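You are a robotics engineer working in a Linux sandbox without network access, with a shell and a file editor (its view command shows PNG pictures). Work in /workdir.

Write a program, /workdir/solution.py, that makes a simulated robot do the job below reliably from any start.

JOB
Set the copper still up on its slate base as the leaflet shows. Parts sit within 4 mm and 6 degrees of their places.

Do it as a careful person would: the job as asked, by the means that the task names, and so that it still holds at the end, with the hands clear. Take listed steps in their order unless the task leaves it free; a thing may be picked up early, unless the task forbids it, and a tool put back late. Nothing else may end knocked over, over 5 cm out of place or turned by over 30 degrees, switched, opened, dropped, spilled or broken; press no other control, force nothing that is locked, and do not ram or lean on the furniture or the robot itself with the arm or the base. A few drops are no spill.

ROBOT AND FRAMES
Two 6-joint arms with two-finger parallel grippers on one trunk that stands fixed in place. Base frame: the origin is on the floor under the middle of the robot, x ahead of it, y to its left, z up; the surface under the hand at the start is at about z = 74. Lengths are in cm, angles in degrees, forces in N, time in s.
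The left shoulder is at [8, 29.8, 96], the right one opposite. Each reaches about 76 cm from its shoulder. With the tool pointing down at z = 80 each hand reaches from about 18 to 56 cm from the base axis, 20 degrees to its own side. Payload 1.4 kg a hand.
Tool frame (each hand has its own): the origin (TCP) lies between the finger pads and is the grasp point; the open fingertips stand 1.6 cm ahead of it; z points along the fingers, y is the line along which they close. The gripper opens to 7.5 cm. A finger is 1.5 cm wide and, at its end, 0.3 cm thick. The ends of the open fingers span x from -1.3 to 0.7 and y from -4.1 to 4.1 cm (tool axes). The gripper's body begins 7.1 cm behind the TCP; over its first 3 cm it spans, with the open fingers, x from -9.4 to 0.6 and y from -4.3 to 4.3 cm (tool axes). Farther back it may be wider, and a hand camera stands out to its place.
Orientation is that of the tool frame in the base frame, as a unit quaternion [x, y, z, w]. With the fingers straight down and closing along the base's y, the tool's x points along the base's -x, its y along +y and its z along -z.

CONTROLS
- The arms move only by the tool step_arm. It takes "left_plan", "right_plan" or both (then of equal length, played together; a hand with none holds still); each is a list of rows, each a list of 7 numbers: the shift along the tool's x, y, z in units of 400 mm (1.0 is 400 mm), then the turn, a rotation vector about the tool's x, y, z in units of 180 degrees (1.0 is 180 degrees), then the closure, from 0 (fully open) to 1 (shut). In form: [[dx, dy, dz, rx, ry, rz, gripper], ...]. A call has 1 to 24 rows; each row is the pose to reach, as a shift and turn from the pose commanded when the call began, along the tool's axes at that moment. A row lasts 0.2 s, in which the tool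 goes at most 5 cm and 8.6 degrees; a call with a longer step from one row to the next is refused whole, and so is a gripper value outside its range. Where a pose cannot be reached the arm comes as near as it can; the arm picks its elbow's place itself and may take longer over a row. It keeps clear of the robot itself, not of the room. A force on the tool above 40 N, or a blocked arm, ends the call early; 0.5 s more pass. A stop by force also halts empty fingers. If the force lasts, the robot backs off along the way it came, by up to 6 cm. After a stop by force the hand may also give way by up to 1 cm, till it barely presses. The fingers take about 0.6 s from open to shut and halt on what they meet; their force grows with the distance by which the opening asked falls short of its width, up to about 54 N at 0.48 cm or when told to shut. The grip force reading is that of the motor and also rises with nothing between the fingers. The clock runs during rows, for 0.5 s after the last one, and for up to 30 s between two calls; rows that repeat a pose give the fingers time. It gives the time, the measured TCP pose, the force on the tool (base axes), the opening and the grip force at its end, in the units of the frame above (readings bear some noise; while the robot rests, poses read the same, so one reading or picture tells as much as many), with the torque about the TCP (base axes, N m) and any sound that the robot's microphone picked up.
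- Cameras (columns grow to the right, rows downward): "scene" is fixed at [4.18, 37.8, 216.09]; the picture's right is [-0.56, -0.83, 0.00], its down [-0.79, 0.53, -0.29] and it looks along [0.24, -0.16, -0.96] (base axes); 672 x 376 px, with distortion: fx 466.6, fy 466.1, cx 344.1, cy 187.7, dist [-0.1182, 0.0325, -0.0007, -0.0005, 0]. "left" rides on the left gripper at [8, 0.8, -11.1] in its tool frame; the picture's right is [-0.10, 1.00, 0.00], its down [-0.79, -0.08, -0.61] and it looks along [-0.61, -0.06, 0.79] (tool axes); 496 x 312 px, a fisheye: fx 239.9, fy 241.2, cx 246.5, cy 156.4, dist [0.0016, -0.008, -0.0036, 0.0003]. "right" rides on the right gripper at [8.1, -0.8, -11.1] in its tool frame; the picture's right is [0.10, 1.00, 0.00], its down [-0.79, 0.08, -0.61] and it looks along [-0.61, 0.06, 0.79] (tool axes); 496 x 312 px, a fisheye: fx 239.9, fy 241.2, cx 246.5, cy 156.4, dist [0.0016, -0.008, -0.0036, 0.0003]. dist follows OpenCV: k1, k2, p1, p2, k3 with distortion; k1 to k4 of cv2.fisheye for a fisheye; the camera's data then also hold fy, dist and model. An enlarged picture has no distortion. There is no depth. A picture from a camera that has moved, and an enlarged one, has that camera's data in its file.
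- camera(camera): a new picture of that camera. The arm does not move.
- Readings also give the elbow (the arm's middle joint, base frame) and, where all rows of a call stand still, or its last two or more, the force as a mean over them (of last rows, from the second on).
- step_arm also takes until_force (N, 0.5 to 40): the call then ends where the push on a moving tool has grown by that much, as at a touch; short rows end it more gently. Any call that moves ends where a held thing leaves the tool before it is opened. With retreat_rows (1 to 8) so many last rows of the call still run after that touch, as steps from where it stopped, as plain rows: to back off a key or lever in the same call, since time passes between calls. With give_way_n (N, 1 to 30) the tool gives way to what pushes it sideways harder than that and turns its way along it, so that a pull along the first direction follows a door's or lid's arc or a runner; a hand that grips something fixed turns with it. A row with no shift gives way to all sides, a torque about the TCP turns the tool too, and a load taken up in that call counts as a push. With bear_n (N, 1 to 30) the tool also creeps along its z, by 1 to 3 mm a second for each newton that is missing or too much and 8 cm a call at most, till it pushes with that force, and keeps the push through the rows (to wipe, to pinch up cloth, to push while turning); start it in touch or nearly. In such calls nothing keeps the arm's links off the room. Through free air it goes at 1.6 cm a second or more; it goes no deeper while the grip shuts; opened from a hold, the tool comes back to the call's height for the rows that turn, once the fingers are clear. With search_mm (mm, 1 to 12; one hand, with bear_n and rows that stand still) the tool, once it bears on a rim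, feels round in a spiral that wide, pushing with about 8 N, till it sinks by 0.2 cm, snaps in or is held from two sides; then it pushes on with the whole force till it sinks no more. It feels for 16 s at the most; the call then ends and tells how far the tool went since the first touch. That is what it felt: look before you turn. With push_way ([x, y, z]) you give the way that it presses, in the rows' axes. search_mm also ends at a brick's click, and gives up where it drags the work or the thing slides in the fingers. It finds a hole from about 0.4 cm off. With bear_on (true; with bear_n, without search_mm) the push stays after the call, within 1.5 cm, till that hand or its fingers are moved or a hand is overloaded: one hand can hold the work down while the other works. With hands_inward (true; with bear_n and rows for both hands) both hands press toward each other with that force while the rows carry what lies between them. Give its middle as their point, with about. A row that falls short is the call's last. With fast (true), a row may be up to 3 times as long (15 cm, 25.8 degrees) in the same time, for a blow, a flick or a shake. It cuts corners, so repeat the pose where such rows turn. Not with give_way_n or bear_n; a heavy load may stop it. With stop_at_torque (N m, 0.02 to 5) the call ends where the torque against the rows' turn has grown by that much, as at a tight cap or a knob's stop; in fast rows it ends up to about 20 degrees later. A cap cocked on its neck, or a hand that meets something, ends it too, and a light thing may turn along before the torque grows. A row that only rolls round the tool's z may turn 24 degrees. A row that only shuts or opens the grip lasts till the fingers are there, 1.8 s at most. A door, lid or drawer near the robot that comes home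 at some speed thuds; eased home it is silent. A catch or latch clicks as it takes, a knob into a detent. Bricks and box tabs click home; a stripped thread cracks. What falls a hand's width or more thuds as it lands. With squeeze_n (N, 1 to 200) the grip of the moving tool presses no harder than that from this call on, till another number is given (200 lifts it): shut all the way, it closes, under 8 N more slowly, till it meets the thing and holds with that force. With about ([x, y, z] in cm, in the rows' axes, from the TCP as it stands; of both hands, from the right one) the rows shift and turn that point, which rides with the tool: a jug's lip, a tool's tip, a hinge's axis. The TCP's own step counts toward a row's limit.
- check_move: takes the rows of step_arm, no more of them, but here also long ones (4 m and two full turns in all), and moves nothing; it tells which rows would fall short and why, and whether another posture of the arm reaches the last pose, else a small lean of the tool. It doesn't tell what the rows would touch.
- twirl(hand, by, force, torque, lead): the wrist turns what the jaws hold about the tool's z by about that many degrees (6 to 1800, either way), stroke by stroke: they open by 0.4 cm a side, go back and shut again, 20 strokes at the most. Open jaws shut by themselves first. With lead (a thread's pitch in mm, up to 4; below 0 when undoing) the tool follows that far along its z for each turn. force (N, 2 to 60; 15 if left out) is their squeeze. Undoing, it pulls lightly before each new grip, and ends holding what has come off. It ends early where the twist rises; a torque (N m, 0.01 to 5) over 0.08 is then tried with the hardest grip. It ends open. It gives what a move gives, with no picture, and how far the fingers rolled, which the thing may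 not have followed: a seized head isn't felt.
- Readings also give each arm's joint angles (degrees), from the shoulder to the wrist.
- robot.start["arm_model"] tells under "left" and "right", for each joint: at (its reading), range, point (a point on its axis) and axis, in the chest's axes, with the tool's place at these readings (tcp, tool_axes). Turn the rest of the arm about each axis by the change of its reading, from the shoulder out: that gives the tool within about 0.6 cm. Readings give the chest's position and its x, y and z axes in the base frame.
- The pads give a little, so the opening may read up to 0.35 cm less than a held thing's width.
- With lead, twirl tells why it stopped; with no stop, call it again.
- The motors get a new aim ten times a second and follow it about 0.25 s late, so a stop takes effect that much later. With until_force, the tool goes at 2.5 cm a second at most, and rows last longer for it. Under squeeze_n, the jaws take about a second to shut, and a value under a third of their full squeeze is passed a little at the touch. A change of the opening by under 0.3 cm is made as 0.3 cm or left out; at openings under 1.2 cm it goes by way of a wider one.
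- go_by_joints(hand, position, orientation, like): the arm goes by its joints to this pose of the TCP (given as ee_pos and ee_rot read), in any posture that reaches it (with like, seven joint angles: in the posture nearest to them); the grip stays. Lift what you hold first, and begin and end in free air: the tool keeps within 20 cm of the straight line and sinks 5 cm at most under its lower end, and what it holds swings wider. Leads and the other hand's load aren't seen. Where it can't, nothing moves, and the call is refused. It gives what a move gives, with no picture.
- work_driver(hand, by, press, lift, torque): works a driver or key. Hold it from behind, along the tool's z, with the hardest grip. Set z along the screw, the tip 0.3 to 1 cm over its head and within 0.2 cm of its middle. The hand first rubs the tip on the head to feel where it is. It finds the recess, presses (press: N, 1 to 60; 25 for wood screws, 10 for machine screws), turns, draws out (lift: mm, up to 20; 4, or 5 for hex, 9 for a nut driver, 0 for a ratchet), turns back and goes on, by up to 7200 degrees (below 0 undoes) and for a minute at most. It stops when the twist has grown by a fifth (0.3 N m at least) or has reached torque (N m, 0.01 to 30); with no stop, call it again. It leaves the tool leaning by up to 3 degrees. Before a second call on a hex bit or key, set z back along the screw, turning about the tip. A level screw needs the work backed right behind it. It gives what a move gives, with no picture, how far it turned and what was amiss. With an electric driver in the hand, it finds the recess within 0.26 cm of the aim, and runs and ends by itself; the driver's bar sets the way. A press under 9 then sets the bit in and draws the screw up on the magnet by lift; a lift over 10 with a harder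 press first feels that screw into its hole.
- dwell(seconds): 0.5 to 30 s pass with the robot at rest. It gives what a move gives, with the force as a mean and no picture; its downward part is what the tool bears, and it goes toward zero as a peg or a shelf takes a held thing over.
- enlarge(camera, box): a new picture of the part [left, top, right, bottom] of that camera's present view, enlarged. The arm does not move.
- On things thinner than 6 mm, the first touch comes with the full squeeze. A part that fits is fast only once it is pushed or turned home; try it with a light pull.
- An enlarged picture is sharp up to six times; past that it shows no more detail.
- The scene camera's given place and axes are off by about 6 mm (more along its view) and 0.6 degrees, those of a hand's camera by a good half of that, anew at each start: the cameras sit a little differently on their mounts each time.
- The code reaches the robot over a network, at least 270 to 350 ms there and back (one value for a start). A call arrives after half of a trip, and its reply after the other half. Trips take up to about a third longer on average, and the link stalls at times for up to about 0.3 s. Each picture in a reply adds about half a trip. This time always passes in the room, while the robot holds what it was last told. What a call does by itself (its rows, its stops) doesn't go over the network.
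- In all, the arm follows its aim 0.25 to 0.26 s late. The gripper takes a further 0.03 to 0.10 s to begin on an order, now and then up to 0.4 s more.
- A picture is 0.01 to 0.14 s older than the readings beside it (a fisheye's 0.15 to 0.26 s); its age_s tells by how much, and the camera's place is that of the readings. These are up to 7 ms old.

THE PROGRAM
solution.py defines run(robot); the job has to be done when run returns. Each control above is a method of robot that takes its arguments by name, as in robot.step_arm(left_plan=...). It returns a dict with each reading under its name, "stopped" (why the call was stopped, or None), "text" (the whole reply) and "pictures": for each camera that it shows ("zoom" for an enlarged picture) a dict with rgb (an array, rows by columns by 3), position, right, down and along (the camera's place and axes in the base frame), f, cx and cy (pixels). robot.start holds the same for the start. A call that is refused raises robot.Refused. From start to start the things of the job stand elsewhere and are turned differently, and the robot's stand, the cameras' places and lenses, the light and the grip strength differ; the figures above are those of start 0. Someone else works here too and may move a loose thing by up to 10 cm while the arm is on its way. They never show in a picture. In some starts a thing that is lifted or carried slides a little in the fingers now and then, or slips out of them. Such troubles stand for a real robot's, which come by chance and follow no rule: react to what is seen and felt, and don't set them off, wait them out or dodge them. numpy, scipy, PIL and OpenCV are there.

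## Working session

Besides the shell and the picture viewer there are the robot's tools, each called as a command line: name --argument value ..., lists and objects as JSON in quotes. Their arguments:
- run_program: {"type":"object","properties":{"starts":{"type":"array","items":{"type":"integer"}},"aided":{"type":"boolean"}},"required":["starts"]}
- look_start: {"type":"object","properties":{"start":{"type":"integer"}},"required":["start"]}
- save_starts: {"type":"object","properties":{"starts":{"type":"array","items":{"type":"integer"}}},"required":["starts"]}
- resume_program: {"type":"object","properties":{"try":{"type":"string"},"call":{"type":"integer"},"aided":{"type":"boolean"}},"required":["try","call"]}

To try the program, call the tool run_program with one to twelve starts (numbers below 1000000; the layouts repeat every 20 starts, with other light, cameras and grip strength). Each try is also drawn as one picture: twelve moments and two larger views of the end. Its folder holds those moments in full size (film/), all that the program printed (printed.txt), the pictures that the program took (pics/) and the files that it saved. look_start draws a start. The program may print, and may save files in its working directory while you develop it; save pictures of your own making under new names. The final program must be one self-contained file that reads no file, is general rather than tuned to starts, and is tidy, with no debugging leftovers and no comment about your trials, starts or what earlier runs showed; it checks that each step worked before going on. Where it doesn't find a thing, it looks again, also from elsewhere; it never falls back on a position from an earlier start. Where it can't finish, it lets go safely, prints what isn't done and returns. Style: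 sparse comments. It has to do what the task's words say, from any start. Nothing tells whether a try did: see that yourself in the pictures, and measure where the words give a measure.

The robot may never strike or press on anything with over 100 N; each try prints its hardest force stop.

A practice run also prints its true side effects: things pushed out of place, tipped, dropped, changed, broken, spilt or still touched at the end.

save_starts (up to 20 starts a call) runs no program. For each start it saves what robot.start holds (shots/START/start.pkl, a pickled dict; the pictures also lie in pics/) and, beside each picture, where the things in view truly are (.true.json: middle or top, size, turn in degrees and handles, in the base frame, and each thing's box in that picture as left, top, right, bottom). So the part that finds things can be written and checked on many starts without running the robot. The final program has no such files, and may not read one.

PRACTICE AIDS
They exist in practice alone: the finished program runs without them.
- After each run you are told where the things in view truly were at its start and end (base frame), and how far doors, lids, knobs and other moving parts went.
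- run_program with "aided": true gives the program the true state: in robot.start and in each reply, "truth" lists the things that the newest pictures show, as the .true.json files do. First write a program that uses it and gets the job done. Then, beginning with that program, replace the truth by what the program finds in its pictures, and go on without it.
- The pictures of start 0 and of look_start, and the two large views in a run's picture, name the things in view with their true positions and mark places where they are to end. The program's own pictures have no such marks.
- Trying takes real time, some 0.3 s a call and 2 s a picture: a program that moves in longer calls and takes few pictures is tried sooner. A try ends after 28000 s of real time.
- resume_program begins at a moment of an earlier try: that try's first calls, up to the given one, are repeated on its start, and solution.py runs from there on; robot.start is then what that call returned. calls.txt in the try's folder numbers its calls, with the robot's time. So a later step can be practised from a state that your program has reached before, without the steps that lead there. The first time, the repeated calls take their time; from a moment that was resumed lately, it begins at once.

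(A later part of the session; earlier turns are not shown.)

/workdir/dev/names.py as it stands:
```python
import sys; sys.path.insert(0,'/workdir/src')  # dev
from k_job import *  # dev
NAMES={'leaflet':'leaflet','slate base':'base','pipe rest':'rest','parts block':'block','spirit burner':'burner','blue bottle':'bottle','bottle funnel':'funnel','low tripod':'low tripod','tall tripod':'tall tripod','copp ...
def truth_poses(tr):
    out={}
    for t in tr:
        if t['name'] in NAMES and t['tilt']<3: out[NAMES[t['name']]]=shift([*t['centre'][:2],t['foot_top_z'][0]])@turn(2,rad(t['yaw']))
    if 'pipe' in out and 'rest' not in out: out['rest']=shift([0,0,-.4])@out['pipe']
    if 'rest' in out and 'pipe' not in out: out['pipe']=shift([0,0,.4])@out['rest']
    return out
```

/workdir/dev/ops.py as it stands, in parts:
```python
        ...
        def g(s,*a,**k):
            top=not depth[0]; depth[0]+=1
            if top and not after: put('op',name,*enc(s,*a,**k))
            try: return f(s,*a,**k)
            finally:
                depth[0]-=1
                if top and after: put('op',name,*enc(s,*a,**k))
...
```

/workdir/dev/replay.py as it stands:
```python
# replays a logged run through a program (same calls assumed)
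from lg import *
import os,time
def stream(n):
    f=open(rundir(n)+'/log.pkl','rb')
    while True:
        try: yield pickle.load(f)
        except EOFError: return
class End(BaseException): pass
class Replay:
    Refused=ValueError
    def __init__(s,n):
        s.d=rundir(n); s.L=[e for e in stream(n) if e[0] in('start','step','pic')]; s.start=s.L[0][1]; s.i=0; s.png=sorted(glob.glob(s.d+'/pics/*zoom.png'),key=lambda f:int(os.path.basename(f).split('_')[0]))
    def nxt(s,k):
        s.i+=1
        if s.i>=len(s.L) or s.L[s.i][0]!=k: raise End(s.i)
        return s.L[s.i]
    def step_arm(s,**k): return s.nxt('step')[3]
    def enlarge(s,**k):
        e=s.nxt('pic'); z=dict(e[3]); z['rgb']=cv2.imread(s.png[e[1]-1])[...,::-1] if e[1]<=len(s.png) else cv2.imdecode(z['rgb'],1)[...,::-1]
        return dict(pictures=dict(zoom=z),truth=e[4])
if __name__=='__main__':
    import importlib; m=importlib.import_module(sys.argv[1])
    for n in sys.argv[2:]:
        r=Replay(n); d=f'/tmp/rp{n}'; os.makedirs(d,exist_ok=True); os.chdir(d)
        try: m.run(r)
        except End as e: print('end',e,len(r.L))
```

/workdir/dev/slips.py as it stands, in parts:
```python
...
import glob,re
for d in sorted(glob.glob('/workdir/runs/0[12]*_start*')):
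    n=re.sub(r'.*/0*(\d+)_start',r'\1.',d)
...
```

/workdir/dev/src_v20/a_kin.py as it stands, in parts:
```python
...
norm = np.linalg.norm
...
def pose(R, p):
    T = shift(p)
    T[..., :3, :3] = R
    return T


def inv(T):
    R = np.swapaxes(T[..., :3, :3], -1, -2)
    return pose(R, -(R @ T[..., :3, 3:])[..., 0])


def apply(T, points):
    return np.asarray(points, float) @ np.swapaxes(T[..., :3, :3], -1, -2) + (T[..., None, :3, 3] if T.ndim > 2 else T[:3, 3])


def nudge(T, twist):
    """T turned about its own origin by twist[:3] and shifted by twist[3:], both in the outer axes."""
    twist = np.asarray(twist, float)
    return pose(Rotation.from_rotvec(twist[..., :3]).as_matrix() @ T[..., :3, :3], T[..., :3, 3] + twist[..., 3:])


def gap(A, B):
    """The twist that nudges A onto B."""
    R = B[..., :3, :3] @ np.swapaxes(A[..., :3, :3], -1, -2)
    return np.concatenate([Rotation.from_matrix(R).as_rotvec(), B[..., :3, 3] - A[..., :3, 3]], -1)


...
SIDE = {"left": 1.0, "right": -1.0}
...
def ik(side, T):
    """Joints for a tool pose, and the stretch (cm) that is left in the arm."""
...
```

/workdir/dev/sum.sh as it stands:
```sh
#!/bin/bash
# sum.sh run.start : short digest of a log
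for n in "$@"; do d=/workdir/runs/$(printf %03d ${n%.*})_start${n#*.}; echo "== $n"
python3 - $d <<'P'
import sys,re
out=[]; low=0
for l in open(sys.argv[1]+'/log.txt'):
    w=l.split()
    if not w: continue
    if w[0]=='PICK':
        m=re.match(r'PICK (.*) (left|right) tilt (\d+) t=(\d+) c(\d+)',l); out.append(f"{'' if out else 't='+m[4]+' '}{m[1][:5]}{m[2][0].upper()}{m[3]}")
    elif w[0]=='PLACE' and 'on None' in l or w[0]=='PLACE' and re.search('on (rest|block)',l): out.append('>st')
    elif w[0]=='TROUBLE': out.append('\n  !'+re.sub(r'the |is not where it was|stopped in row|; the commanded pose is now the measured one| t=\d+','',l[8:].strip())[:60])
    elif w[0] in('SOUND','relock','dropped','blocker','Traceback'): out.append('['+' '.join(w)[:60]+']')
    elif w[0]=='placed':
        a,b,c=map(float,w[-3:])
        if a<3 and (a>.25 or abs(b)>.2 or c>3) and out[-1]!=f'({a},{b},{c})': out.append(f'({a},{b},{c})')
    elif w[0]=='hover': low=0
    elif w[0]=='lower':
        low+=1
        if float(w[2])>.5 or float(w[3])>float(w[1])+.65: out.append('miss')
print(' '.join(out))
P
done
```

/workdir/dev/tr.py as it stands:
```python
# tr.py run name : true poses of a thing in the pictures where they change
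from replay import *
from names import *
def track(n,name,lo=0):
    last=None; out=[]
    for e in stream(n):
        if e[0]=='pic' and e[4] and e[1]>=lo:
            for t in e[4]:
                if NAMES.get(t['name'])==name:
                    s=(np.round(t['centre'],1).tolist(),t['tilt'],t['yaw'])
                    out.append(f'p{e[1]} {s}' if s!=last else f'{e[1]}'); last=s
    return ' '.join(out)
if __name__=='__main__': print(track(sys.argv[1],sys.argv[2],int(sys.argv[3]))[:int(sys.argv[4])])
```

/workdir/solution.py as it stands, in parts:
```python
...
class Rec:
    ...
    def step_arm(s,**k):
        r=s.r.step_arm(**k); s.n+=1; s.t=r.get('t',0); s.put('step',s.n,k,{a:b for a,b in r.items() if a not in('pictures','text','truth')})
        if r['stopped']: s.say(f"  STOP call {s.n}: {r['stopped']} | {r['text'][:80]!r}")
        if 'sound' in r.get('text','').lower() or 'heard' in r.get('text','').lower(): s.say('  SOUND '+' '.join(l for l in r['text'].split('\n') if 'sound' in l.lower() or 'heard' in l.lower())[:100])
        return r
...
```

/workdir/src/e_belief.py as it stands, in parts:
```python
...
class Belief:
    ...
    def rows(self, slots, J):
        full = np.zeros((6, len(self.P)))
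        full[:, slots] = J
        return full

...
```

View /workdir/dev/a.png

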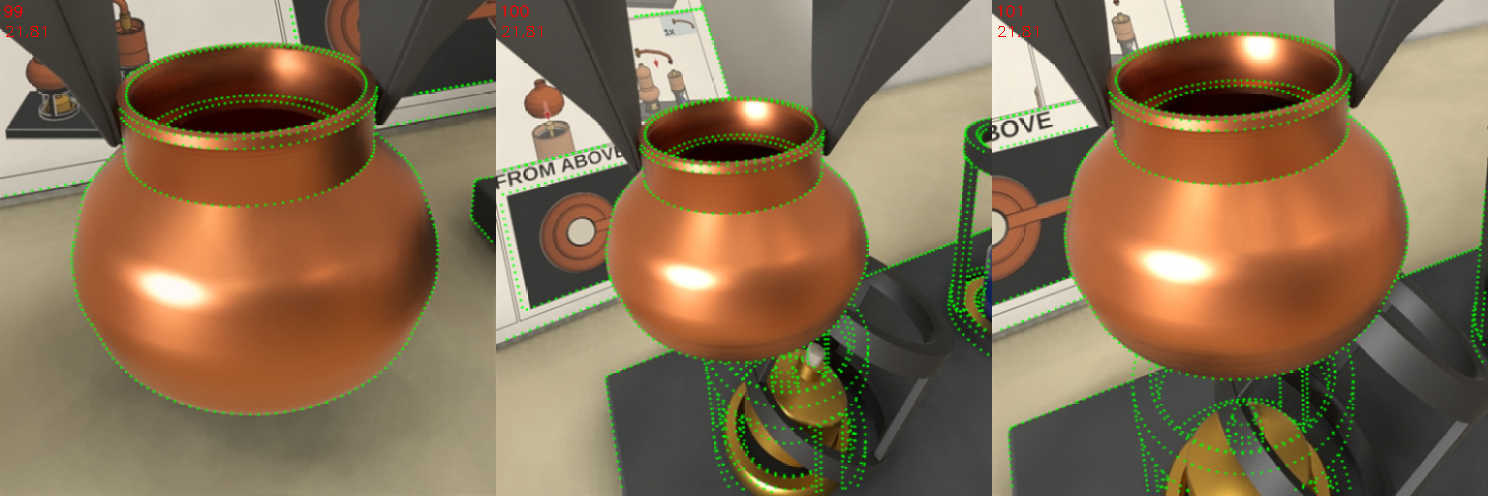

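```bash
cd /workdir/dev; cat > sup.py <<'E'
import glob,re,sys,collections,numpy as np
S=collections.defaultdict(list)
for f in sorted(glob.glob('/workdir/runs/0*_start*/log.txt')):
    n=re.sub(r'.*/0*(\d+)_start(\d+).*',r'\1.\2',f)
    if float(n)<17: continue
    cur=None
    for l in open(f):
        m=re.match(r'PLACE (.*) (left|right) on (.*) t=',l)
        if m: cur=[m[1],m[3][:6],n,[]]; S[m[1]+' on '+m[3]].append(cur) if m[3]!='None' else 0
        elif l.startswith(('PICK','TROUBLE')) or 'placed' in l: cur=None
        elif cur and l.startswith('   p'):
            m=re.search(' '+cur[1]+r':(\d+)',l)
            if m: cur[3].append(int(m[1]))
for k,v in S.items():
    v=[c for c in v if c[3]]
    if v: print(k,len(v),'med',int(np.median([x for c in v for x in c[3]])),'lowest',[(c[2],min(c[3]),c[3][0]) for c in sorted(v,key=lambda c:min(c[3]))[:5]])
E
python3 sup.py | tr -d "'"
```

```text
burner on base 42 med 81 lowest [(20.69, 64, 64), (21.85, 64, 77), (19.67, 66, 66), (18.54, 67, 70), (20.62, 69, 71)]
bottle on base 41 med 81 lowest [(21.81, 61, 87), (21.90, 63, 75), (19.70, 67, 78), (19.63, 68, 80), (20.61, 68, 75)]
funnel on bottle 38 med 72 lowest [(20.61, 51, 58), (20.78, 60, 60), (20.73, 61, 64), (17.55, 62, 71), (19.78, 62, 63)]
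low tripod on base 40 med 81 lowest [(20.74, 46, 88), (20.63, 62, 76), (19.67, 63, 69), (21.81, 65, 76), (20.79, 72, 72)]
tall tripod on base 35 med 89 lowest [(21.82, 65, 69), (20.78, 67, 79), (20.63, 68, 79), (19.78, 75, 82), (18.56, 77, 98)]
pot on low tripod 36 med 58 lowest [(21.81, 3, 12), (21.81, 6, 11), (19.67, 34, 35), (19.62, 37, 43), (21.82, 45, 58)]
bucket on tall tripod 33 med 67 lowest [(20.69, 33, 55), (19.70, 36, 63), (20.63, 36, 49), (21.82, 37, 60), (18.60, 41, 62)]
steam plate on pot 33 med 75 lowest [(19.67, 61, 67), (18.44, 63, 72), (17.48, 65, 72), (19.62, 67, 74), (21.85, 67, 75)]
coil on bucket 31 med 76 lowest [(18.71, 16, 16), (21.84, 47, 74), (20.61, 51, 77), (21.90, 54, 54), (17.48, 56, 77)]
column on pot 30 med 75 lowest [(19.62, 40, 52), (19.67, 55, 65), (17.46, 61, 83), (20.73, 61, 69), (21.90, 61, 72)]
basket on column 30 med 80 lowest [(18.44, 37, 67), (20.64, 45, 71), (19.67, 61, 61), (20.63, 64, 70), (19.62, 65, 71)]
dome on column 30 med 79 lowest [(21.86, 30, 77), (20.78, 36, 70), (18.45, 49, 86), (21.88, 51, 64), (21.87, 54, 78)]
pipe on dome 35 med 65 lowest [(20.78, 19, 54), (19.78, 36, 52), (21.86, 39, 56), (21.80, 41, 45), (20.69, 44, 69)]
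thermometer on rest 5 med 78 lowest [(18.44, 37, 46), (18.56, 69, 69), (17.46, 74, 82), (21.84, 78, 80), (21.90, 79, 79)]
thermometer on pipe 22 med 81 lowest [(18.44, 66, 76), (17.55, 68, 68), (19.67, 70, 72), (20.69, 73, 73), (21.85, 74, 80)]
pipe on rest 14 med 71 lowest [(20.64, 62, 62), (20.64, 63, 63), (20.64, 63, 63), (20.64, 63, 63), (20.64, 63, 63)]
```

```bash
cd /workdir/dev; awk '/PICK steam/{f=1} f' ../runs/021_start85/log.txt | cut -c1-120 | head -48; python3 tr.py 21.85 "steam plate" 140 500; echo; python3 tr.py 21.85 "pot" 110 500
```

```text
PICK steam plate left tilt 45 t=848 c388 cpu 96
   p161 c393 steam :70 basket:66 low tr:51 base:64
   p162 c395 steam :75 base:74
   p163 c397 steam :78 low tr:68 base:74
     appr 0.15 -0.01 -0.96
   p164 c399 steam :80 low tr:66 base:75
     appr 0.14 0.02 -0.86
   p165 c401 steam :80 low tr:68 base:76
     appr 0.18 -0.01 -0.71
   p166 c403 steam :78 low tr:72 base:67
     appr 0.75 0.09 -0.29
     closed 1.18 1.30
   p167 c407 steam :68 low tr:54 base:83
PLACE steam plate left on pot t=890 c407
   p168 c410 steam :69 pot:75 base:99
   p169 c412 steam :66 pot:69 base:99
     hover 2.40 0.57 1.65 1.68
   p170 c414 steam :63 pot:72 base:99
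     hover 2.40 0.59 1.77 1.69
   p171 c416 steam :65 pot:72 base:99
     hover 2.40 0.71 1.84 1.12
   p172 c418 steam :62 pot:73 base:99
     hover 2.40 0.77 2.00 0.95
   p173 c420 steam :64 pot:72 base:99
     hover 2.40 0.69 2.01 1.17
   p174 c422 steam :68 pot:69 base:99
     hover 1.95 0.73 1.65 0.81
   p175 c424 steam :64 pot:73 base:99
     hover 1.95 0.95 2.07 0.44
   p176 c426 steam :69 pot:70 base:99
     hover 1.95 0.76 1.78 0.43
   p177 c428 steam :63 pot:73 base:99
     hover 1.95 0.83 2.20 0.18
   p178 c430 steam :63 pot:74 base:99
     hover 1.95 0.92 2.22 0.27
   p179 c432 steam :71 pot:67
     lower 0.85 0.77 1.45 0.29
   p180 c438 steam :64 pot:73 base:98
   p181 c439 steam :60 pot:71 bucket:74
     hover 1.95 0.86 2.16 0.16
   p182 c441 steam :63 pot:74 base:99
   p183 c442 steam :62 pot:71 bucket:76
     hover 1.95 0.86 2.52 0.45
   p184 c444 steam :63 pot:75 base:99
   p185 c445 steam :63 pot:71 bucket:74
     hover 1.95 0.87 2.68 0.56
   p186 c447 steam :66 pot:75 base:99
   p187 c448 steam :61 pot:70 bucket:74
p140 ([53.5, 28.6, 75.3], 0, 29.0) 141 142 143 144 145 146 147 148 149 150 151 152 153 154 155 156 157 158 159 160 161 162 163 164 165 166 p167 ([52.8, 28.2, 78.3], 3, 29.0) p168 ([65.1, 14.1, 89.8], 3, 48.0) p169 ([65.3, 14.3, 88.7], 2, 49.0) p170 ([65.3, 14.3, 88.8], 2, 49.0) p171 ([65.4, 14.3, 88.9], 1, 49.0) p172 ([65.4, 14.3, 89.0], 1, 49.0) p173 ([65.4, 14.4, 89.0], 1, 49.0) p174 ([65.4, 14.4, 88.7], 1, 49.0) p175 ([65.6, 14.2, 89.1], 1, 49.0) p176 ([65.5, 14.3, 88.8], 1, 49.0) p177 ([65.5

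p110 ([40.2, 41.4, 77.3], 0, -22.0) 111 112 113 114 115 116 117 118 119 120 121 122 123 124 125 126 127 128 129 130 131 p132 ([39.7, 41.0, 79.8], 2, -23.0) p133 ([63.6, 14.8, 85.6], 3, -102.0) p134 ([64.0, 14.5, 84.6], 1, -102.0) p135 ([64.3, 14.4, 85.2], 1, -102.0) p136 ([64.6, 14.3, 85.4], 0, -102.0) p137 ([64.6, 14.3, 84.5], 1, -103.0) p138 ([64.6, 14.3, 84.7], 0, -102.0) p139 ([64.5, 14.4, 84.5], 0, -102.0) p140 ([64.6, 14.4, 85.1], 0, -102.0) p141 ([64.7, 14.4, 83.8], 0, -102.0) 142 143 144
```

```bash
cd /workdir/dev; cat > jt.py <<'E'
# jt.py run c0 c1 : commanded and measured joints at the end of each call
from at import *
def ends(n):
    cmd={}; r=next(stream(n))[1]
    rd=lambda r,s:pose(Rotation.from_quat(r[s+'_ee_rot']).as_matrix(),r[s+'_ee_pos'])
    for s in SIDE: cmd[s]=rd(r,s)
    for e in stream(n):
        if e[0]=='step':
            s='left' if 'left_plan' in e[2] else 'right'; rows=np.array(e[2][s+'_plan']); r=e[3]
            P=cmd[s]@nudge(np.eye(4),np.c_[rows[:,3:6]*np.pi,rows[:,:3]*40]); cmd[s]=rd(r,s) if r['stopped'] else P[-1]
            yield e[1],s,np.degrees(ik(SIDE[s],P)[0]),np.degrees(ik(SIDE[s],rd(r,s))[0]),r
if __name__=='__main__':
    np.set_printoptions(linewidth=200,suppress=True)
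    for c,s,Q,q,r in ends(sys.argv[1]):
        if int(sys.argv[2])<=c<=int(sys.argv[3]): print(c,s[0],len(Q),Q[-1].round(1),(q-Q[-1]).round(2),np.round(r[s+'_contact_force']))
E
python3 jt.py 21.85 392 432; python3 jt.py 21.85 300 330 | grep " l "
```

```text
392 l 23 [  4.7  34.2 109.3  -3.3 -23.6 -25.2] [ 0.01 -1.12 -3.33  7.41  0.67 -0.75] [-3. -0.  0.]
394 l 8 [  4.6  34.7 110.   -3.7 -24.1 -25. ] [ 0.05 -0.54 -3.06  7.56  0.65 -0.82] [-3.  0.  0.]
396 l 15 [  4.5  41.  111.3 -11.2 -24.2 -24.9] [-0.03 -1.49 -1.63  7.16  0.64 -0.99] [-2. -0. -0.]
398 l 7 [  4.7  41.3 111.6 -11.5 -24.4 -24.7] [-0.08 -1.57 -2.02  7.33  0.64 -0.88] [ 2.  1. -1.]
400 l 7 [  4.8  41.5 111.9 -11.7 -24.4 -24.7] [-0.1  -1.66 -2.06  7.19  0.94 -0.77] [ 2. -0.  0.]
402 l 7 [  4.8  41.7 112.1 -12.  -24.5 -24.7] [-0.07 -1.87 -1.31  7.18  0.59 -1.06] [-0. -0.  0.]
404 l 2 [  4.8  41.7 112.1 -12.  -24.5 -24.7] [-0.05 -1.86 -1.35  7.21  0.57 -1.09] [-1.  0.  0.]
405 l 2 [  4.8  41.7 112.1 -12.  -24.5 -24.7] [-0.07 -1.88 -1.26  6.98  0.59 -0.92] [ 1. -0.  0.]
406 l 13 [  4.7  36.4 111.1  -3.1 -24.6 -24.9] [-0.07 -0.83 -2.99  7.81  0.88 -0.74] [ 0.  1. -0.]
408 l 15 [-15.9  39.7  62.2  38.1  -6.8  -4. ] [  0.57   4.68 -10.16   8.72  -0.94  -1.02] [-6.  1. -2.]
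409 l 14 [-14.6  51.2  54.5  33.1   1.2   5.4] [  0.05   4.79 -10.74   9.43  -0.44  -0.23] [-3.  1. -2.]
411 l 9 [-14.7  50.6  58.5  28.8   1.9   5.3] [-0.02  4.03 -9.27  8.95 -0.24 -0.23] [ 5. -0.  0.]
413 l 7 [-14.8  50.6  58.   29.2   2.1   5.3] [ 0.09  4.19 -9.36  8.93 -0.27 -0.08] [-2. -0.  0.]
415 l 7 [-14.9  50.4  58.2  29.    2.2   5.2] [ 0.09  4.09 -8.87  8.31 -0.31 -0.15] [ 1. -0.  0.]
417 l 7 [-14.9  50.3  58.1  29.    2.3   5.2] [ 0.23  4.22 -9.21  8.51 -0.49 -0.32] [3. 0. 1.]
419 l 7 [-14.9  50.1  58.3  28.7   2.5   5.2] [  0.17   4.66 -10.01   9.38  -0.4   -0.24] [-0.  1. -0.]
421 l 7 [-15.   50.   59.5  27.5   2.5   5.2] [ 0.24  4.26 -9.12  8.76 -0.43 -0.25] [ 4. -1.  0.]
423 l 7 [-15.   49.8  59.5  27.4   2.5   5.2] [  0.26   4.65 -10.26   9.34  -0.53  -0.03] [-4.  1. -1.]
425 l 7 [-15.1  49.6  59.7  27.2   2.6   5.1] [ 0.25  4.26 -8.72  8.35 -0.45 -0.22] [-0. -1. -1.]
427 l 7 [-15.1  49.4  59.8  27.    2.6   5.1] [ 0.14  4.33 -9.4   9.04 -0.37 -0.03] [-2.  0. -0.]
429 l 7 [-15.1  49.2  60.1  26.8   2.6   5.1] [ 0.12  4.18 -8.76  8.33 -0.26  0.01] [ 5. -1.  1.]
431 l 10 [-15.   49.2  62.3  24.3   2.6   5. ] [ 0.06  3.51 -8.05  8.34 -0.32 -0.21] [-0. -0.  0.]
311 l 2 [44.  -2.8 91.5 73.3  0.1  2.9] [ 0.09  0.18  0.01 -0.42 -0.33 -0.13] [-0.  0.  0.]
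312 l 17 [  5.1  16.6 122.9  20.7  39.2  57.9] [ 0.14 -0.35 -0.01  0.09 -0.2   0.05] [ 0. -0. -1.]
314 l 8 [  5.1  17.1 123.   21.4  39.5  57.8] [-0.04  0.17  0.17 -0.24 -0.03  0.05] [1. 1. 0.]
316 l 14 [  5.   23.  126.   12.6  39.5  57.8] [-0.04  0.28 -0.29  0.58  0.04  0.24] [-0.  1.  0.]
318 l 2 [  5.   23.  126.   12.6  39.5  57.8] [-0.04  0.26 -0.26  0.26  0.07  0.19] [-0.  1.  0.]
319 l 2 [  5.   23.  126.   12.6  39.5  57.8] [-0.03  0.23 -0.24  0.27  0.07  0.19] [-1. -0.  0.]
320 l 12 [  5.   18.7 123.5  19.4  39.7  58. ] [ 0.06  0.2   0.39  0.9  -0.74 -0.02] [ 0. -0. -2.]
322 l 16 [-5.3 36.2 82.1 22.7 10.7 15.2] [0.26 0.08 1.18 1.9  0.22 0.37] [-7.  1. -3.]
323 l 16 [-15.2  51.7  56.3  30.4   3.8   4.9] [ 0.08 -0.13  1.71  1.06 -0.18  0.09] [-2.  1. -3.]
325 l 8 [-15.2  51.8  58.6  26.3   3.6   4.8] [ 0.04  0.21  1.41  1.53 -0.13  0.17] [-5.  1. -3.]
327 l 7 [-15.2  51.8  58.2  26.2   3.5   4.8] [-0.04  0.08  1.25  1.61  0.11  0.11] [-4.  1. -1.]
329 l 7 [-15.2  51.8  58.1  26.    3.5   4.9] [-0.1   0.21  0.88  1.46  0.15  0.07] [-1.  0. -2.]
```

```bash
cd /workdir/dev; python3 jt.py 21.85 330 392 | grep " l " | head -24; python3 - <<'E'
from at import *
for e in stream('21.85'):
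    if e[0]=='step' and 343<=e[1]<=345: print(e[1],{k:v for k,v in e[3].items() if k.startswith('left') or not k.startswith('right')})
E
```

```text
331 l 7 [-15.1  52.   58.9  25.    3.5   4.9] [ 0.05  0.84  0.55  1.65 -0.33 -0.17] [ 4. -1. -0.]
333 l 7 [-15.   51.7  59.   24.9   3.5   5. ] [-0.07  0.81  0.66  1.57 -0.11 -0.06] [ 0.  0. -2.]
335 l 7 [-15.   51.6  59.1  24.8   3.5   5. ] [-0.05  0.94  0.72  1.75 -0.01 -0.01] [ 2. -1. -2.]
337 l 7 [-15.   51.5  59.1  24.7   3.5   5. ] [-0.05  0.46  0.94  1.56 -0.16 -0.05] [-4.  1. -2.]
339 l 11 [-14.9  52.   60.7  22.6   3.5   4.9] [ 0.01  0.83  0.59  1.73 -0.3  -0.17] [-5.  1. -2.]
341 l 2 [-14.9  52.   60.7  22.6   3.5   4.9] [-0.09  0.62  1.05  1.49 -0.23 -0.09] [-0. -0. -1.]
342 l 2 [-14.9  52.   60.7  22.6   3.5   4.9] [-0.09  0.72  0.81  1.74 -0.26 -0.08] [-0. -1. -0.]
343 l 14 [-15.   50.7  54.3  30.5   3.4   4.8] [  0.14   4.42 -11.67   9.55  -0.46  -0.2 ] [ 0. -1.  2.]
345 l 24 [44.  -3.  91.  72.3  0.3  2.8] [ -3.74   5.99 -12.14   7.68   3.83   2.29] [2. 2. 2.]
363 l 2 [43.9 -3.  91.  72.4  0.3  2.8] [ -3.58   5.88 -12.1    7.81   3.88   2.35] [2. 1. 0.]
391 l 2 [43.9 -3.  91.  72.4  0.3  2.8] [ -3.44   5.69 -11.87   8.05   3.69   2.25] [ 1. -0. -1.]
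392 l 23 [  4.7  34.2 109.3  -3.3 -23.6 -25.2] [ 0.01 -1.12 -3.33  7.41  0.67 -0.75] [-3. -0.  0.]
343 {'stopped': None, 't': 764.9, 'left_ee_pos': [65.68, 14.71, 92.94], 'left_ee_rot': [0.074, 0.93, -0.037, 0.358], 'left_contact_force': [0.4, -0.9, 1.6], 'left_torque': [0.01, 0.01, 0.02], 'left_width': 7.46, 'left_grasp_force': 0.0, 'left_joint angles': [14.9, 55.1, 0.0, 42.7, 40.0, 93.1, 4.6], 'left_elbow': [28.92, 23.89, 111.1], "left joints allow a turn about the tool's z of": [120.0, -110.0], 'chest position': [-0.0, 0.0, 96.0], 'chest axes': [[1.0, 0.0, 0.0], [0.0, 1.0, 0.0], [0.0, 0.0, 1.0]]}
345 {'stopped': None, 't': 771.5, 'left_ee_pos': [28.43, 50.08, 107.63], 'left_ee_rot': [-0.386, 0.908, 0.082, 0.14], 'left_contact_force': [2.4, 1.8, 1.8], 'left_torque': [0.02, -0.03, -0.01], 'left_width': 7.46, 'left_grasp_force': 0.0, 'left_joint angles': [-40.3, 3.0, 0.0, 78.7, 80.1, 94.2, 5.2], 'left_elbow': [8.58, 32.21, 122.41], "left joints allow a turn about the tool's z of": [130.0, -120.0], 'chest position': [-0.0, 0.0, 96.0], 'chest axes': [[1.0, 0.0, 0.0], [0.0, 1.0, 0.0], [0.0, 0.0, 1.0]]}
```

```bash
cd /workdir/dev; cat > ds.py <<'E'
from at import *
np.set_printoptions(linewidth=200,suppress=True)
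n=sys.argv[1]; cmd={}; r=next(stream(n))[1]; t=0
rd=lambda r,s:pose(Rotation.from_quat(r[s+'_ee_rot']).as_matrix(),r[s+'_ee_pos'])
for s in SIDE: cmd[s]=rd(r,s)
for e in stream(n):
    if e[0]=='step':
        s='left' if 'left_plan' in e[2] else 'right'; rows=np.array(e[2][s+'_plan']); r=e[3]
        P=cmd[s]@nudge(np.eye(4),np.c_[rows[:,3:6]*np.pi,rows[:,:3]*40]); cmd[s]=rd(r,s) if r['stopped'] else P[-1]
        if str(e[1]) in sys.argv[2:]:
            W=rd(r,s)@inv(P[-1]); g=gap(P[-1],rd(r,s)); print(e[1],s,len(P),'dt',round(r['t']-t,1),'off',np.degrees(g[:3]).round(1),g[3:].round(1),'world shift at (60,15,90)',(apply(W,[60,15,90])-[60,15,90]).round(1),r[s+'_width'],rows[-1,6])
            if e[1]==343: print(np.degrees(ik(SIDE[s],P)[0]).round(1)); print(P[:,:3,3].round(1).tolist())
        t=r['t']
E
python3 ds.py 21.85 320 322 323 325 339 341 342 343 345 392 409 411; awk '/PICK pot/{f=1} f' ../runs/021_start85/log.txt | cut -c1-120 | head -34
```

```text
320 left 12 dt 3.2 off [-0.8  1.4 -0.2] [-0.6 -0.2 -0.4] world shift at (60,15,90) [-0.5 -0.2 -0.6] 5.66 1.0
322 left 16 dt 4.8 off [0.2 3.1 0.7] [-1.3  0.4 -1.2] world shift at (60,15,90) [-1.1  0.4 -1.2] 5.66 1.0
323 left 16 dt 4.1 off [0.5 2.6 0. ] [-1.   0.3 -1.2] world shift at (60,15,90) [-1.   0.3 -1. ] 5.66 1.0
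325 left 8 dt 3.1 off [0.6 3.1 0.1] [-1.1  0.3 -1.5] world shift at (60,15,90) [-1.1  0.3 -1.2] 5.66 1.0
339 left 11 dt 3.8 off [ 0.7  3.1 -0.3] [-1.   0.2 -1.7] world shift at (60,15,90) [-0.9  0.2 -1.4] 5.66 1.0
341 left 2 dt 2.8 off [ 0.7  3.1 -0.3] [-1.1  0.1 -1.7] world shift at (60,15,90) [-1.   0.1 -1.4] 6.27 0.16000000000000003
342 left 2 dt 1.4 off [ 0.7  3.2 -0.3] [-1.1  0.1 -1.7] world shift at (60,15,90) [-1.   0.1 -1.4] 7.46 0.0
343 left 14 dt 3.7 off [ 0.4  2.3 -0.3] [ 0.3 -0.   1. ] world shift at (60,15,90) [0.2 0.  1.2] 7.46 0.0
[[-14.5  50.9  59.2  24.5   4.2   5.6]
 [-15.3  50.7  60.2  23.5   2.7   4.2]
 [-14.5  50.5  57.8  26.4   4.2   5.6]
 [-15.4  50.3  58.7  25.4   2.7   4.2]
 [-14.6  50.1  56.2  28.4   4.2   5.5]
 [-15.4  50.   57.   27.4   2.7   4.1]
 [-14.6  49.9  54.4  30.5   4.2   5.5]
 [-15.4  49.8  55.2  29.5   2.7   4.1]
 [-14.6  49.8  53.5  31.5   4.2   5.5]
 [-15.3  49.8  55.   29.7   2.8   4.2]
 [-14.7  49.8  53.8  31.1   3.9   5.2]
 [-15.1  49.8  54.7  30.1   3.1   4.5]
 [-14.9  49.8  54.2  30.7   3.6   4.9]
 [-15.   50.7  54.3  30.5   3.4   4.8]]
[[65.8, 15.3, 89.9], [65.5, 14.2, 89.7], [65.7, 15.3, 90.8], [65.5, 14.2, 90.6], [65.7, 15.3, 91.8], [65.4, 14.2, 91.6], [65.6, 15.3, 92.7], [65.4, 14.2, 92.5], [65.6, 15.3, 93.2], [65.4, 14.3, 92.6], [65.5, 15.1, 93.0], [65.4, 14.5, 92.7], [65.5, 14.9, 92.9], [65.4, 14.8, 91.9]]
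345 left 24 dt 6.6 off [ 1.2  3.  -0.3] [1.6 0.1 2.5] world shift at (60,15,90) [0.5 0.3 0.1] 7.46 0.0
392 left 23 dt 5.4 off [ 0.7  2.7 -0.1] [-0.3  0.2  1.2] world shift at (60,15,90) [0.1 0.1 0.7] 3.45 0.5333333333333333
409 left 14 dt 3.7 off [ 0.7  3.4 -0.4] [-0.  -0.   0.1] world shift at (60,15,90) [-0.1 -0.   0.4] 1.18 1.0
411 left 9 dt 3.4 off [ 0.9  3.6 -0.3] [-0.1 -0.   0. ] world shift at (60,15,90) [-0.1 -0.   0.3] 1.18 1.0
PICK pot left tilt 45 t=694 c308 cpu 91
   p129 c313 pot:72
   p130 c315 pot:73
   p131 c317 pot:78
     appr -0.05 -0.08 -0.02
     closed 5.66 5.70
   p132 c321 pot:75
PLACE pot left on low tripod t=723 c321
   p133 c324 pot:68 burner:50 low tr:58 base:80
   p134 c326 pot:68 burner:67 low tr:56 base:82
     hover 1.70 0.82 0.82 1.68
   p135 c328 pot:68 burner:59 low tr:61 base:85
     hover 1.70 0.44 1.41 0.95
   p136 c330 pot:68 burner:54 low tr:61 base:90
     hover 1.70 0.12 1.62 0.31
   p137 c332 pot:67 burner:62 low tr:63 base:83
     hover 1.25 0.18 0.68 0.71
   p138 c334 pot:67 burner:61 low tr:62 base:84
     hover 1.25 0.12 0.87 0.49
   p139 c336 pot:67 burner:64 low tr:63 base:84
     hover 1.25 0.23 0.72 0.72
   p140 c338 pot:68 burner:61 low tr:61 base:87
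     hover 1.25 0.07 1.27 0.13
   p141 c340 pot:65 low tr:55 burner:72 base:87
     lower 0.15 0.03 0.02 0.19
   p142 c344 pot:73 base:98
     placed pot 0.06 -0.02 0.55
     placed pot 0.06 -0.02 0.55
     plan bucket 0.85
PICK bucket right tilt 55 t=765 c344 cpu 93
   p143 c348 bucket:77
   p144 c350 bucket:80
   p145 c352 bucket:72
     appr -0.20 0.08 -0.08
```

```bash
cd /workdir/dev; cat > ds2.py <<'E'
from at import *
import glob,re
np.set_printoptions(linewidth=200,suppress=True)
rd=lambda r,s:pose(Rotation.from_quat(r[s+'_ee_rot']).as_matrix(),r[s+'_ee_pos'])
rows_=[]
for d in sorted(glob.glob('/workdir/runs/0[12]*_start*')):
    n=re.sub(r'.*/0*(\d+)_start',r'\1.',d)
    if float(n)<17: continue
    cmd={}; r=next(stream(n))[1]; hist={s:[] for s in SIDE}; cl={s:0 for s in SIDE}
    for s in SIDE: cmd[s]=rd(r,s)
    for e in stream(n):
        if e[0]=='step':
            s='left' if 'left_plan' in e[2] else 'right'; rows=np.array(e[2][s+'_plan']); r=e[3]
            P=cmd[s]@nudge(np.eye(4),np.c_[rows[:,3:6]*np.pi,rows[:,:3]*40]); cmd[s]=rd(r,s) if r['stopped'] else P[-1]
            g=gap(cmd[s],rd(r,s)); hist[s].append((e[1],rows[-1,6],np.degrees(norm(g[:3])),norm(g[3:]),bool(r['stopped'])))
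    for s,h in hist.items():
        h=np.array(h); rel=[k for k in range(1,len(h)-8) if h[k-1,1]==1 and h[k,1]<1]
        for k in rel:
            free=[x for x in h[k+2:k+14] if x[1]<1]; before=[x for x in h[max(k-40,0):k] if x[1]<1][-6:]
            if free and before: rows_.append((n,s,int(h[k,0]),h[k-1,2],h[k-1,3],np.median([x[2] for x in before]),np.median([x[2] for x in free]),np.median([x[3] for x in free])))
a=np.array([r[3:] for r in rows_]); print(len(a),np.percentile(a,[50,90,99],axis=0).round(2))
for r in sorted(rows_,key=lambda r:-r[3])[:16]: print(r[:3],np.round(r[3:],2))
print()
for r in sorted(rows_,key=lambda r:-(r[6]-r[5]))[:8]: print(r[:3],np.round(r[3:],2))
E
python3 ds2.py
```

```text
627 [[0.88 0.55 0.34 0.38 0.28]
 [2.18 1.34 0.55 0.73 0.46]
 [3.66 2.18 3.64 3.41 1.2 ]]
('21.86', 'right', 389) [9.69 7.32 8.26 0.65 0.52]
('21.85', 'left', 872) [4.54 0.47 3.62 3.72 1.12]
('20.74', 'left', 287) [4.11 2.55 0.39 0.41 0.16]
('21.86', 'right', 441) [4.09 2.68 0.56 0.78 0.63]
('21.85', 'left', 892) [3.78 1.09 3.76 3.41 1.5 ]
('18.54', 'left', 242) [3.7  2.57 0.3  0.31 0.26]
('21.85', 'left', 744) [3.68 1.18 3.65 3.54 1.22]
('21.85', 'left', 822) [3.59 0.13 3.83 3.57 0.69]
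('21.85', 'left', 593) [3.52 1.76 3.83 3.4  1.83]
('21.85', 'left', 647) [3.46 1.43 3.92 3.39 1.52]
('17.46', 'right', 307) [3.39 2.31 0.39 0.3  0.15]
('19.78', 'right', 332) [3.29 2.12 0.21 0.28 0.28]
('21.85', 'left', 620) [3.23 1.81 3.42 3.78 1.57]
('21.85', 'left', 341) [3.19 1.94 0.38 3.38 1.24]
('18.44', 'right', 313) [3.17 2.55 0.38 0.51 0.62]
('18.45', 'left', 239) [3.14 1.93 0.27 0.32 0.29]

('18.56', 'right', 548) [1.63 1.01 0.32 3.82 2.47]
('21.85', 'left', 341) [3.19 1.94 0.38 3.38 1.24]
('21.85', 'right', 953) [1.44 1.01 0.39 1.05 0.4 ]
('21.85', 'right', 385) [2.04 1.52 0.2  0.84 0.35]
('20.63', 'left', 408) [1.67 1.34 0.2  0.84 0.45]
('19.70', 'right', 520) [0.56 0.37 0.26 0.87 0.44]
('21.86', 'right', 337) [1.64 1.12 0.55 1.15 0.81]
('20.62', 'right', 95) [0.46 0.37 0.36 0.96 0.52]
```

```bash
cd /workdir/dev; cat > ds3.py <<'E'
from at import *
np.set_printoptions(linewidth=200,suppress=True)
n,side,c0,c1=sys.argv[1:5]; cmd={}; r=next(stream(n))[1]; t=0
rd=lambda r,s:pose(Rotation.from_quat(r[s+'_ee_rot']).as_matrix(),r[s+'_ee_pos'])
for s in SIDE: cmd[s]=rd(r,s)
for e in stream(n):
    if e[0]=='step':
        s='left' if 'left_plan' in e[2] else 'right'; rows=np.array(e[2][s+'_plan']); r=e[3]
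        P=cmd[s]@nudge(np.eye(4),np.c_[rows[:,3:6]*np.pi,rows[:,:3]*40]); cmd[s]=rd(r,s) if r['stopped'] else P[-1]
        if int(c0)<=e[1]<=int(c1) and s==side:
            g=gap(P[-1],rd(r,s)); Q=np.degrees(ik(SIDE[s],P)[0]); print(e[1],len(P),'dt',round(r['t']-t,1),'off',np.degrees(g[:3]).round(1),g[3:].round(1),'cl',rows[-1,6].round(2),r[s+'_width'],'q',Q[-1].round(0),(r['stopped'] or '')[:50],[k for k in r if not k.startswith(('left','right','chest')) and k not in('t','stopped')])
        t=r['t']
E
python3 ds3.py 18.56 right 540 560; python3 ds3.py 21.86 right 335 394;  ./sum.sh 18.56
```

```text
542 11 dt 4.6 off [-0.6  1.3 -0.4] [-0.  -0.1 -0.8] cl 1.0 1.1 q [ 27.  30.  97. -23.  30.  64.]  []
545 8 dt 4.1 off [-0.8  1.4 -0.2] [ 0.1 -0.  -1. ] cl 1.0 1.1 q [ 27.  30.  97. -24.  30.  64.]  []
548 2 dt 3.0 off [-0.6  1.4 -0.3] [ 0.1 -0.  -1. ] cl 0.76 1.8 q [ 27.  30.  97. -24.  30.  64.]  []
549 2 dt 1.5 off [-0.6  1.2 -0.3] [ 0.1 -0.  -0.9] cl 0.6 3.01 q [ 27.  30.  97. -24.  30.  64.]  []
550 17 dt 4.2 off [ 0.  -0.2 -0.2] [ 0.2 -0.3  0.2] cl 0.6 3.01 q [ 31.  22. 102. -22.  27.  63.]  []
551 11 dt 3.1 off [-0.5 -0.3 -2. ] [ 0.9 -1.  -0.2] cl 0.6 2.99 q [ 33.  18. 104. -20.  25.  63.]  []
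552 12 dt 3.4 off [-2.4  1.  -4.4] [ 1.6 -2.1 -1.6] cl 0.6 2.99 q [ 35.  14. 105. -17.  23.  62.]  []
553 12 dt 3.3 off [-3.7  2.9 -3.8] [ 1.1 -2.  -3.1] cl 0.6 3.01 q [ 35.  13. 101. -12.  23.  62.]  []
554 12 dt 3.2 off [-5.2  4.3 -3.9] [ 1.1 -2.2 -4.3] cl 0.6 3.01 q [35. 12. 96. -6. 23. 62.]  []
555 12 dt 3.3 off [-6.1  5.2 -4.1] [ 1.1 -2.3 -5. ] cl 0.6 3.02 q [35. 12. 91. -1. 23. 62.]  []
556 12 dt 3.4 off [-6.6  5.7 -4. ] [ 1.  -2.3 -5.2] cl 0.6 3.02 q [35. 12. 85.  5. 23. 62.]  []
557 12 dt 3.3 off [-8.3  7.2 -4.1] [ 1.2 -2.4 -6.7] cl 0.6 3.02 q [35. 13. 78. 11. 23. 62.]  []
335 8 dt 3.2 off [-0.3  1.6 -0.3] [-0.2 -0.3 -1.1] cl 1.0 5.83 q [17. 43. 78. 16. 12. 13.]  []
337 2 dt 2.0 off [-0.3  1.6 -0.3] [-0.2 -0.4 -1.1] cl 0.13 6.52 q [17. 43. 78. 16. 12. 13.]  []
338 2 dt 1.4 off [-0.3  1.6 -0.3] [-0.2 -0.3 -1.1] cl 0.0 7.49 q [17. 43. 78. 16. 12. 13.]  []
339 15 dt 4.0 off [ 0.1  0.5 -0.4] [ 0.2 -0.2 -0.5] cl 0.0 7.49 q [17. 41. 72. 24. 12. 13.]  []
341 23 dt 6.3 off [-0.1 -0.1  0.8] [ 0.7 -0.3 -0.2] cl 0.0 7.49 q [-43.  -4.  91.  69.   1.  -3.]  []
373 2 dt 1.3 off [ 0.  -0.   0.4] [ 0.5 -0.3 -0.3] cl 0.0 7.49 q [-43.  -4.  91.  69.   1.  -3.]  []
374 19 dt 4.8 off [ 0.3  0.  -1.1] [ 0.3 -0.5  0.4] cl 0.0 7.49 q [ 17.  23. 100.   8.  15.   7.]  []
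375 19 dt 4.7 off [ 0.1  0.2 -0.3] [ 0.3 -0.3  0.1] cl 0.0 7.49 q [ 47.  37. 105. -23.  22.  11.]  []
377 8 dt 3.1 off [-0.4  0.7 -0.2] [ 0.2 -0.3 -0.6] cl 0.0 7.49 q [ 47.  37. 104. -23.  22.  11.]  []
379 15 dt 4.5 off [ 3.6 -1.1 -1.3] [0.9 1.  4.1] cl 0.0 7.49 q [ 47.  43. 105. -30.  22.  11.]  []
381 8 dt 3.0 off [ 7.1 -3.1  0.1] [0.8 2.3 5.6] cl 0.0 7.49 q [ 47.  44. 106. -31.  22.  12.]  []
383 8 dt 3.2 off [ 7.9 -3.8  0.6] [0.7 2.8 6.1] cl 0.0 7.49 q [ 46.  44. 106. -30.  22.  12.]  []
385 8 dt 3.1 off [ 8.6 -4.3  0.9] [0.8 3.2 6.6] cl 0.0 7.49 q [ 46.  44. 106. -30.  22.  12.]  []
387 2 dt 2.7 off [ 8.6 -4.3  1. ] [0.9 3.1 6.5] cl 0.13 6.41 q [ 46.  44. 106. -30.  22.  12.]  []
388 2 dt 4.0 off [ 8.5 -4.6  0.9] [0.9 3.1 6.6] cl 1.0 0.0 q [ 46.  44. 106. -30.  22.  12.]  []
389 2 dt 1.8 off [ 8.4 -4.6  0.8] [1.  3.1 6.6] cl 0.0 7.49 q [ 46.  44. 106. -30.  22.  12.]  []
390 13 dt 3.5 off [-0.8  1.4 -1.1] [ 0.3 -0.6 -1.6] cl 0.0 7.49 q [ 47.  38. 104. -27.  23.  12.]  []
391 13 dt 3.5 off [-0.2  0.7 -0.1] [ 0.2 -0.3 -0.7] cl 0.0 7.49 q [ 47.  36. 103. -27.  22.  11.]  []
393 2 dt 1.3 off [-0.3  0.7 -0.2] [ 0.2 -0.3 -0.6] cl 0.0 7.49 q [ 47.  36. 103. -27.  22.  11.]  []
394 17 dt 4.2 off [0.1 1.4 0.7] [ 0.1  0.1 -1.4] cl 0.0 7.49 q [-3. 15. 97. 26. 10.  4.]  []
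== 18.56
t=88 burneL35 bottlR35 funneR35 low tL35 tall R65 potL35 buckeR45 steamL35 coilR50 
  ! 6 (right hand): held thing left tool c329 [dropped coil] coilR55 columL40 baskeL45 domeL45 pipeR76 thermR50 >st thermL50
```

```bash
cd /workdir/dev; python3 - <<'E'
from at import *
calls={e[1]:e[2] for e in stream('21.85') if e[0]=='step' and e[1] in(341,342,343)}
cmd={}; r=next(stream('21.85'))[1]
rd=lambda r,s:pose(Rotation.from_quat(r[s+'_ee_rot']).as_matrix(),r[s+'_ee_pos'])
C=rd(r,'left')
for e in stream('21.85'):
    if e[0]=='step' and e[1]<=343 and 'left_plan' in e[2]:
        rows=np.array(e[2]['left_plan']); C=C@nudge(np.eye(4),np.r_[rows[-1,3:6]*np.pi,rows[-1,:3]*40])
open('/workdir/solution.py','w').write(f'''
calls={calls}
pos={C[:3,3].tolist()}; rot={Rotation.from_matrix(C[:3,:3]).as_quat().tolist()}
def show(r):
    print([l for l in r["text"].split("\\n") if not l.startswith(("right","chest","left_torque","left_elbow","left_grasp","left_width"))])
def run(robot):
    for k,c in calls.items():
        r=robot.step_arm(**c); show(r)
    print("want",[round(x,2) for x in pos],[round(x,3) for x in rot])
    r=robot.go_by_joints(hand="left",position=pos,orientation=rot,like=r["left_joint angles"]); show(r); print(list(r))
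    r=robot.step_arm(left_plan=[[0,0,-.05,0,0,0,0],[0,0,0,0,0,0,0]]); show(r)
''')
E
```

```text
(no output)
```

resume_program --try "runs/021_start85" --call 340

```text
start 85: the program ran to its end; ended at 767 s after 5 calls; force stops 0; side effects: none; picture: runs/022_start85/film.png
truly, at the start (base frame, cm): slate base middle [63.7, 7.9, 75.2], turned -100.0 degrees; spirit burner middle [66.1, 29.7, 75.8], turned -2.0 degrees; low tripod middle [54.3, 54.7, 76.7], turned 114.0 degrees; copper pot middle [40.2, 41.4, 77.3], turned -22.0 degrees; steam plate middle [53.5, 28.6, 75.3], turned 29.0 degrees; copper column middle [39.9, 15.8, 76.9], turned 49.0 degrees; lavender basket middle [50.1, 15.9, 76.2], turned -38.0 degrees; copper dome middle [67.5, 39.9, 76.9], turned -40.0 degrees; blue bottle middle [62.3, -29.1, 76.7], turned 15.0 degrees; bottle funnel middle [34.4, 6.0, 75.6], turned -153.0 degrees; tall tripod middle [55.3, -35.0, 78.9], turned -12.0 degrees; cooling bucket middle [56.6, -44.6, 77.5], turned -42.0 degrees; cooling coil middle [46.3, -31.8, 78.9], turned -103.0 degrees; swan-neck pipe middle [44.3, -2.5, 78.0], turned -77.0 degrees; dial thermometer middle [45.2, -23.5, 75.3], turned 169.0 degrees; parts block middle [39.0, -25.0, 75.0], turned -90.0 degrees
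truly, at the end (base frame, cm): slate base middle [63.7, 7.9, 75.2], turned -100.0 degrees; spirit burner middle [64.8, 14.4, 77.6], turned -58.0 degrees; low tripod middle [64.7, 14.4, 78.5], turned 21.0 degrees; copper pot middle [64.7, 14.4, 83.8], turned -102.0 degrees; steam plate middle [53.5, 28.6, 75.3], turned 29.0 degrees; copper column middle [39.7, 16.0, 76.9], turned 46.0 degrees; lavender basket middle [50.1, 15.9, 76.2], turned -38.0 degrees; copper dome middle [67.5, 39.9, 76.9], turned -40.0 degrees; blue bottle middle [62.6, 1.4, 78.5], turned 114.0 degrees; bottle funnel middle [62.6, 1.5, 81.8], turned -179.0 degrees; tall tripod middle [62.6, 1.5, 80.7], turned 20.0 degrees; cooling bucket middle [56.6, -44.6, 77.5], turned -42.0 degrees; cooling coil middle [46.3, -31.8, 78.9], turned -103.0 degrees; swan-neck pipe middle [44.3, -2.5, 78.0], turned -77.0 degrees; dial thermometer middle [45.2, -23.5, 75.3], turned 169.0 degrees; pipe rest middle [44.3, -2.5, 76.3], turned -77.0 degrees
['t: 759.2', 'left_ee_pos: [64.55, 14.94, 86.5]', 'left_ee_rot: [0.072, 0.932, -0.034, 0.353]', 'left_contact_force: [-2.3, 0.4, 0.0]', 'left_mean force: [-3.64, 0.79, -0.52]', 'left_joint angles: [15.0, 52.8, 0.0, 61.3, 24.4, 93.2, 4.8]', "left hand out of reach, approached as far as the arm can: row 1 (row 1: the arm can't take that pose from this posture; short by 0.0 cm and 3.0 degrees)", "left joints allow a turn about the tool's z of: [120.0, -110.0]"]
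['t: 760.5', 'left_ee_pos: [64.56, 14.95, 86.5]', 'left_ee_rot: [0.072, 0.932, -0.034, 0.353]', 'left_contact_force: [-2.0, -0.1, -0.7]', 'left_mean force: [-3.88, 0.92, -0.72]', 'left_joint angles: [15.0, 52.8, 0.0, 61.3, 24.4, 93.2, 4.8]', "left joints allow a turn about the tool's z of: [120.0, -110.0]"]
['t: 764.4', 'left_ee_pos: [65.6, 14.71, 92.65]', 'left_ee_rot: [0.074, 0.931, -0.035, 0.356]', 'left_contact_force: [1.7, -1.1, 0.5]', 'left_joint angles: [14.9, 55.2, 0.0, 43.2, 39.8, 93.2, 4.7]', "left joints allow a turn about the tool's z of: [120.0, -110.0]"]
want [65.4, 14.75, 91.91] [0.071, 0.923, -0.038, 0.377]
['t: 765.6', 'left_ee_pos: [65.06, 14.85, 90.18]', 'left_ee_rot: [0.073, 0.929, -0.036, 0.36]', 'left_contact_force: [8.1, -2.9, -0.7]', 'left_joint angles: [14.9, 52.2, 0.0, 54.5, 31.1, 93.2, 4.8]']
['stopped', 'text', 't', 'left_ee_pos', 'left_ee_rot', 'left_contact_force', 'left_torque', 'left_width', 'left_grasp_force', 'left_joint angles', 'left_elbow', 'right_ee_pos', 'right_ee_rot', 'right_contact_force', 'right_torque', 'right_width', 'right_grasp_force', 'right_joint angles', 'right_elbow', 'chest position', 'chest axes', 'pictures']
['t: 766.9', 'left_ee_pos: [65.06, 14.98, 92.41]', 'left_ee_rot: [0.071, 0.923, -0.039, 0.376]', 'left_contact_force: [0.1, 0.1, -0.3]', 'left_joint angles: [14.8, 49.5, 0.0, 55.5, 30.7, 93.2, 4.7]', "left joints allow a turn about the tool's z of: [120.0, -110.0]"]
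```

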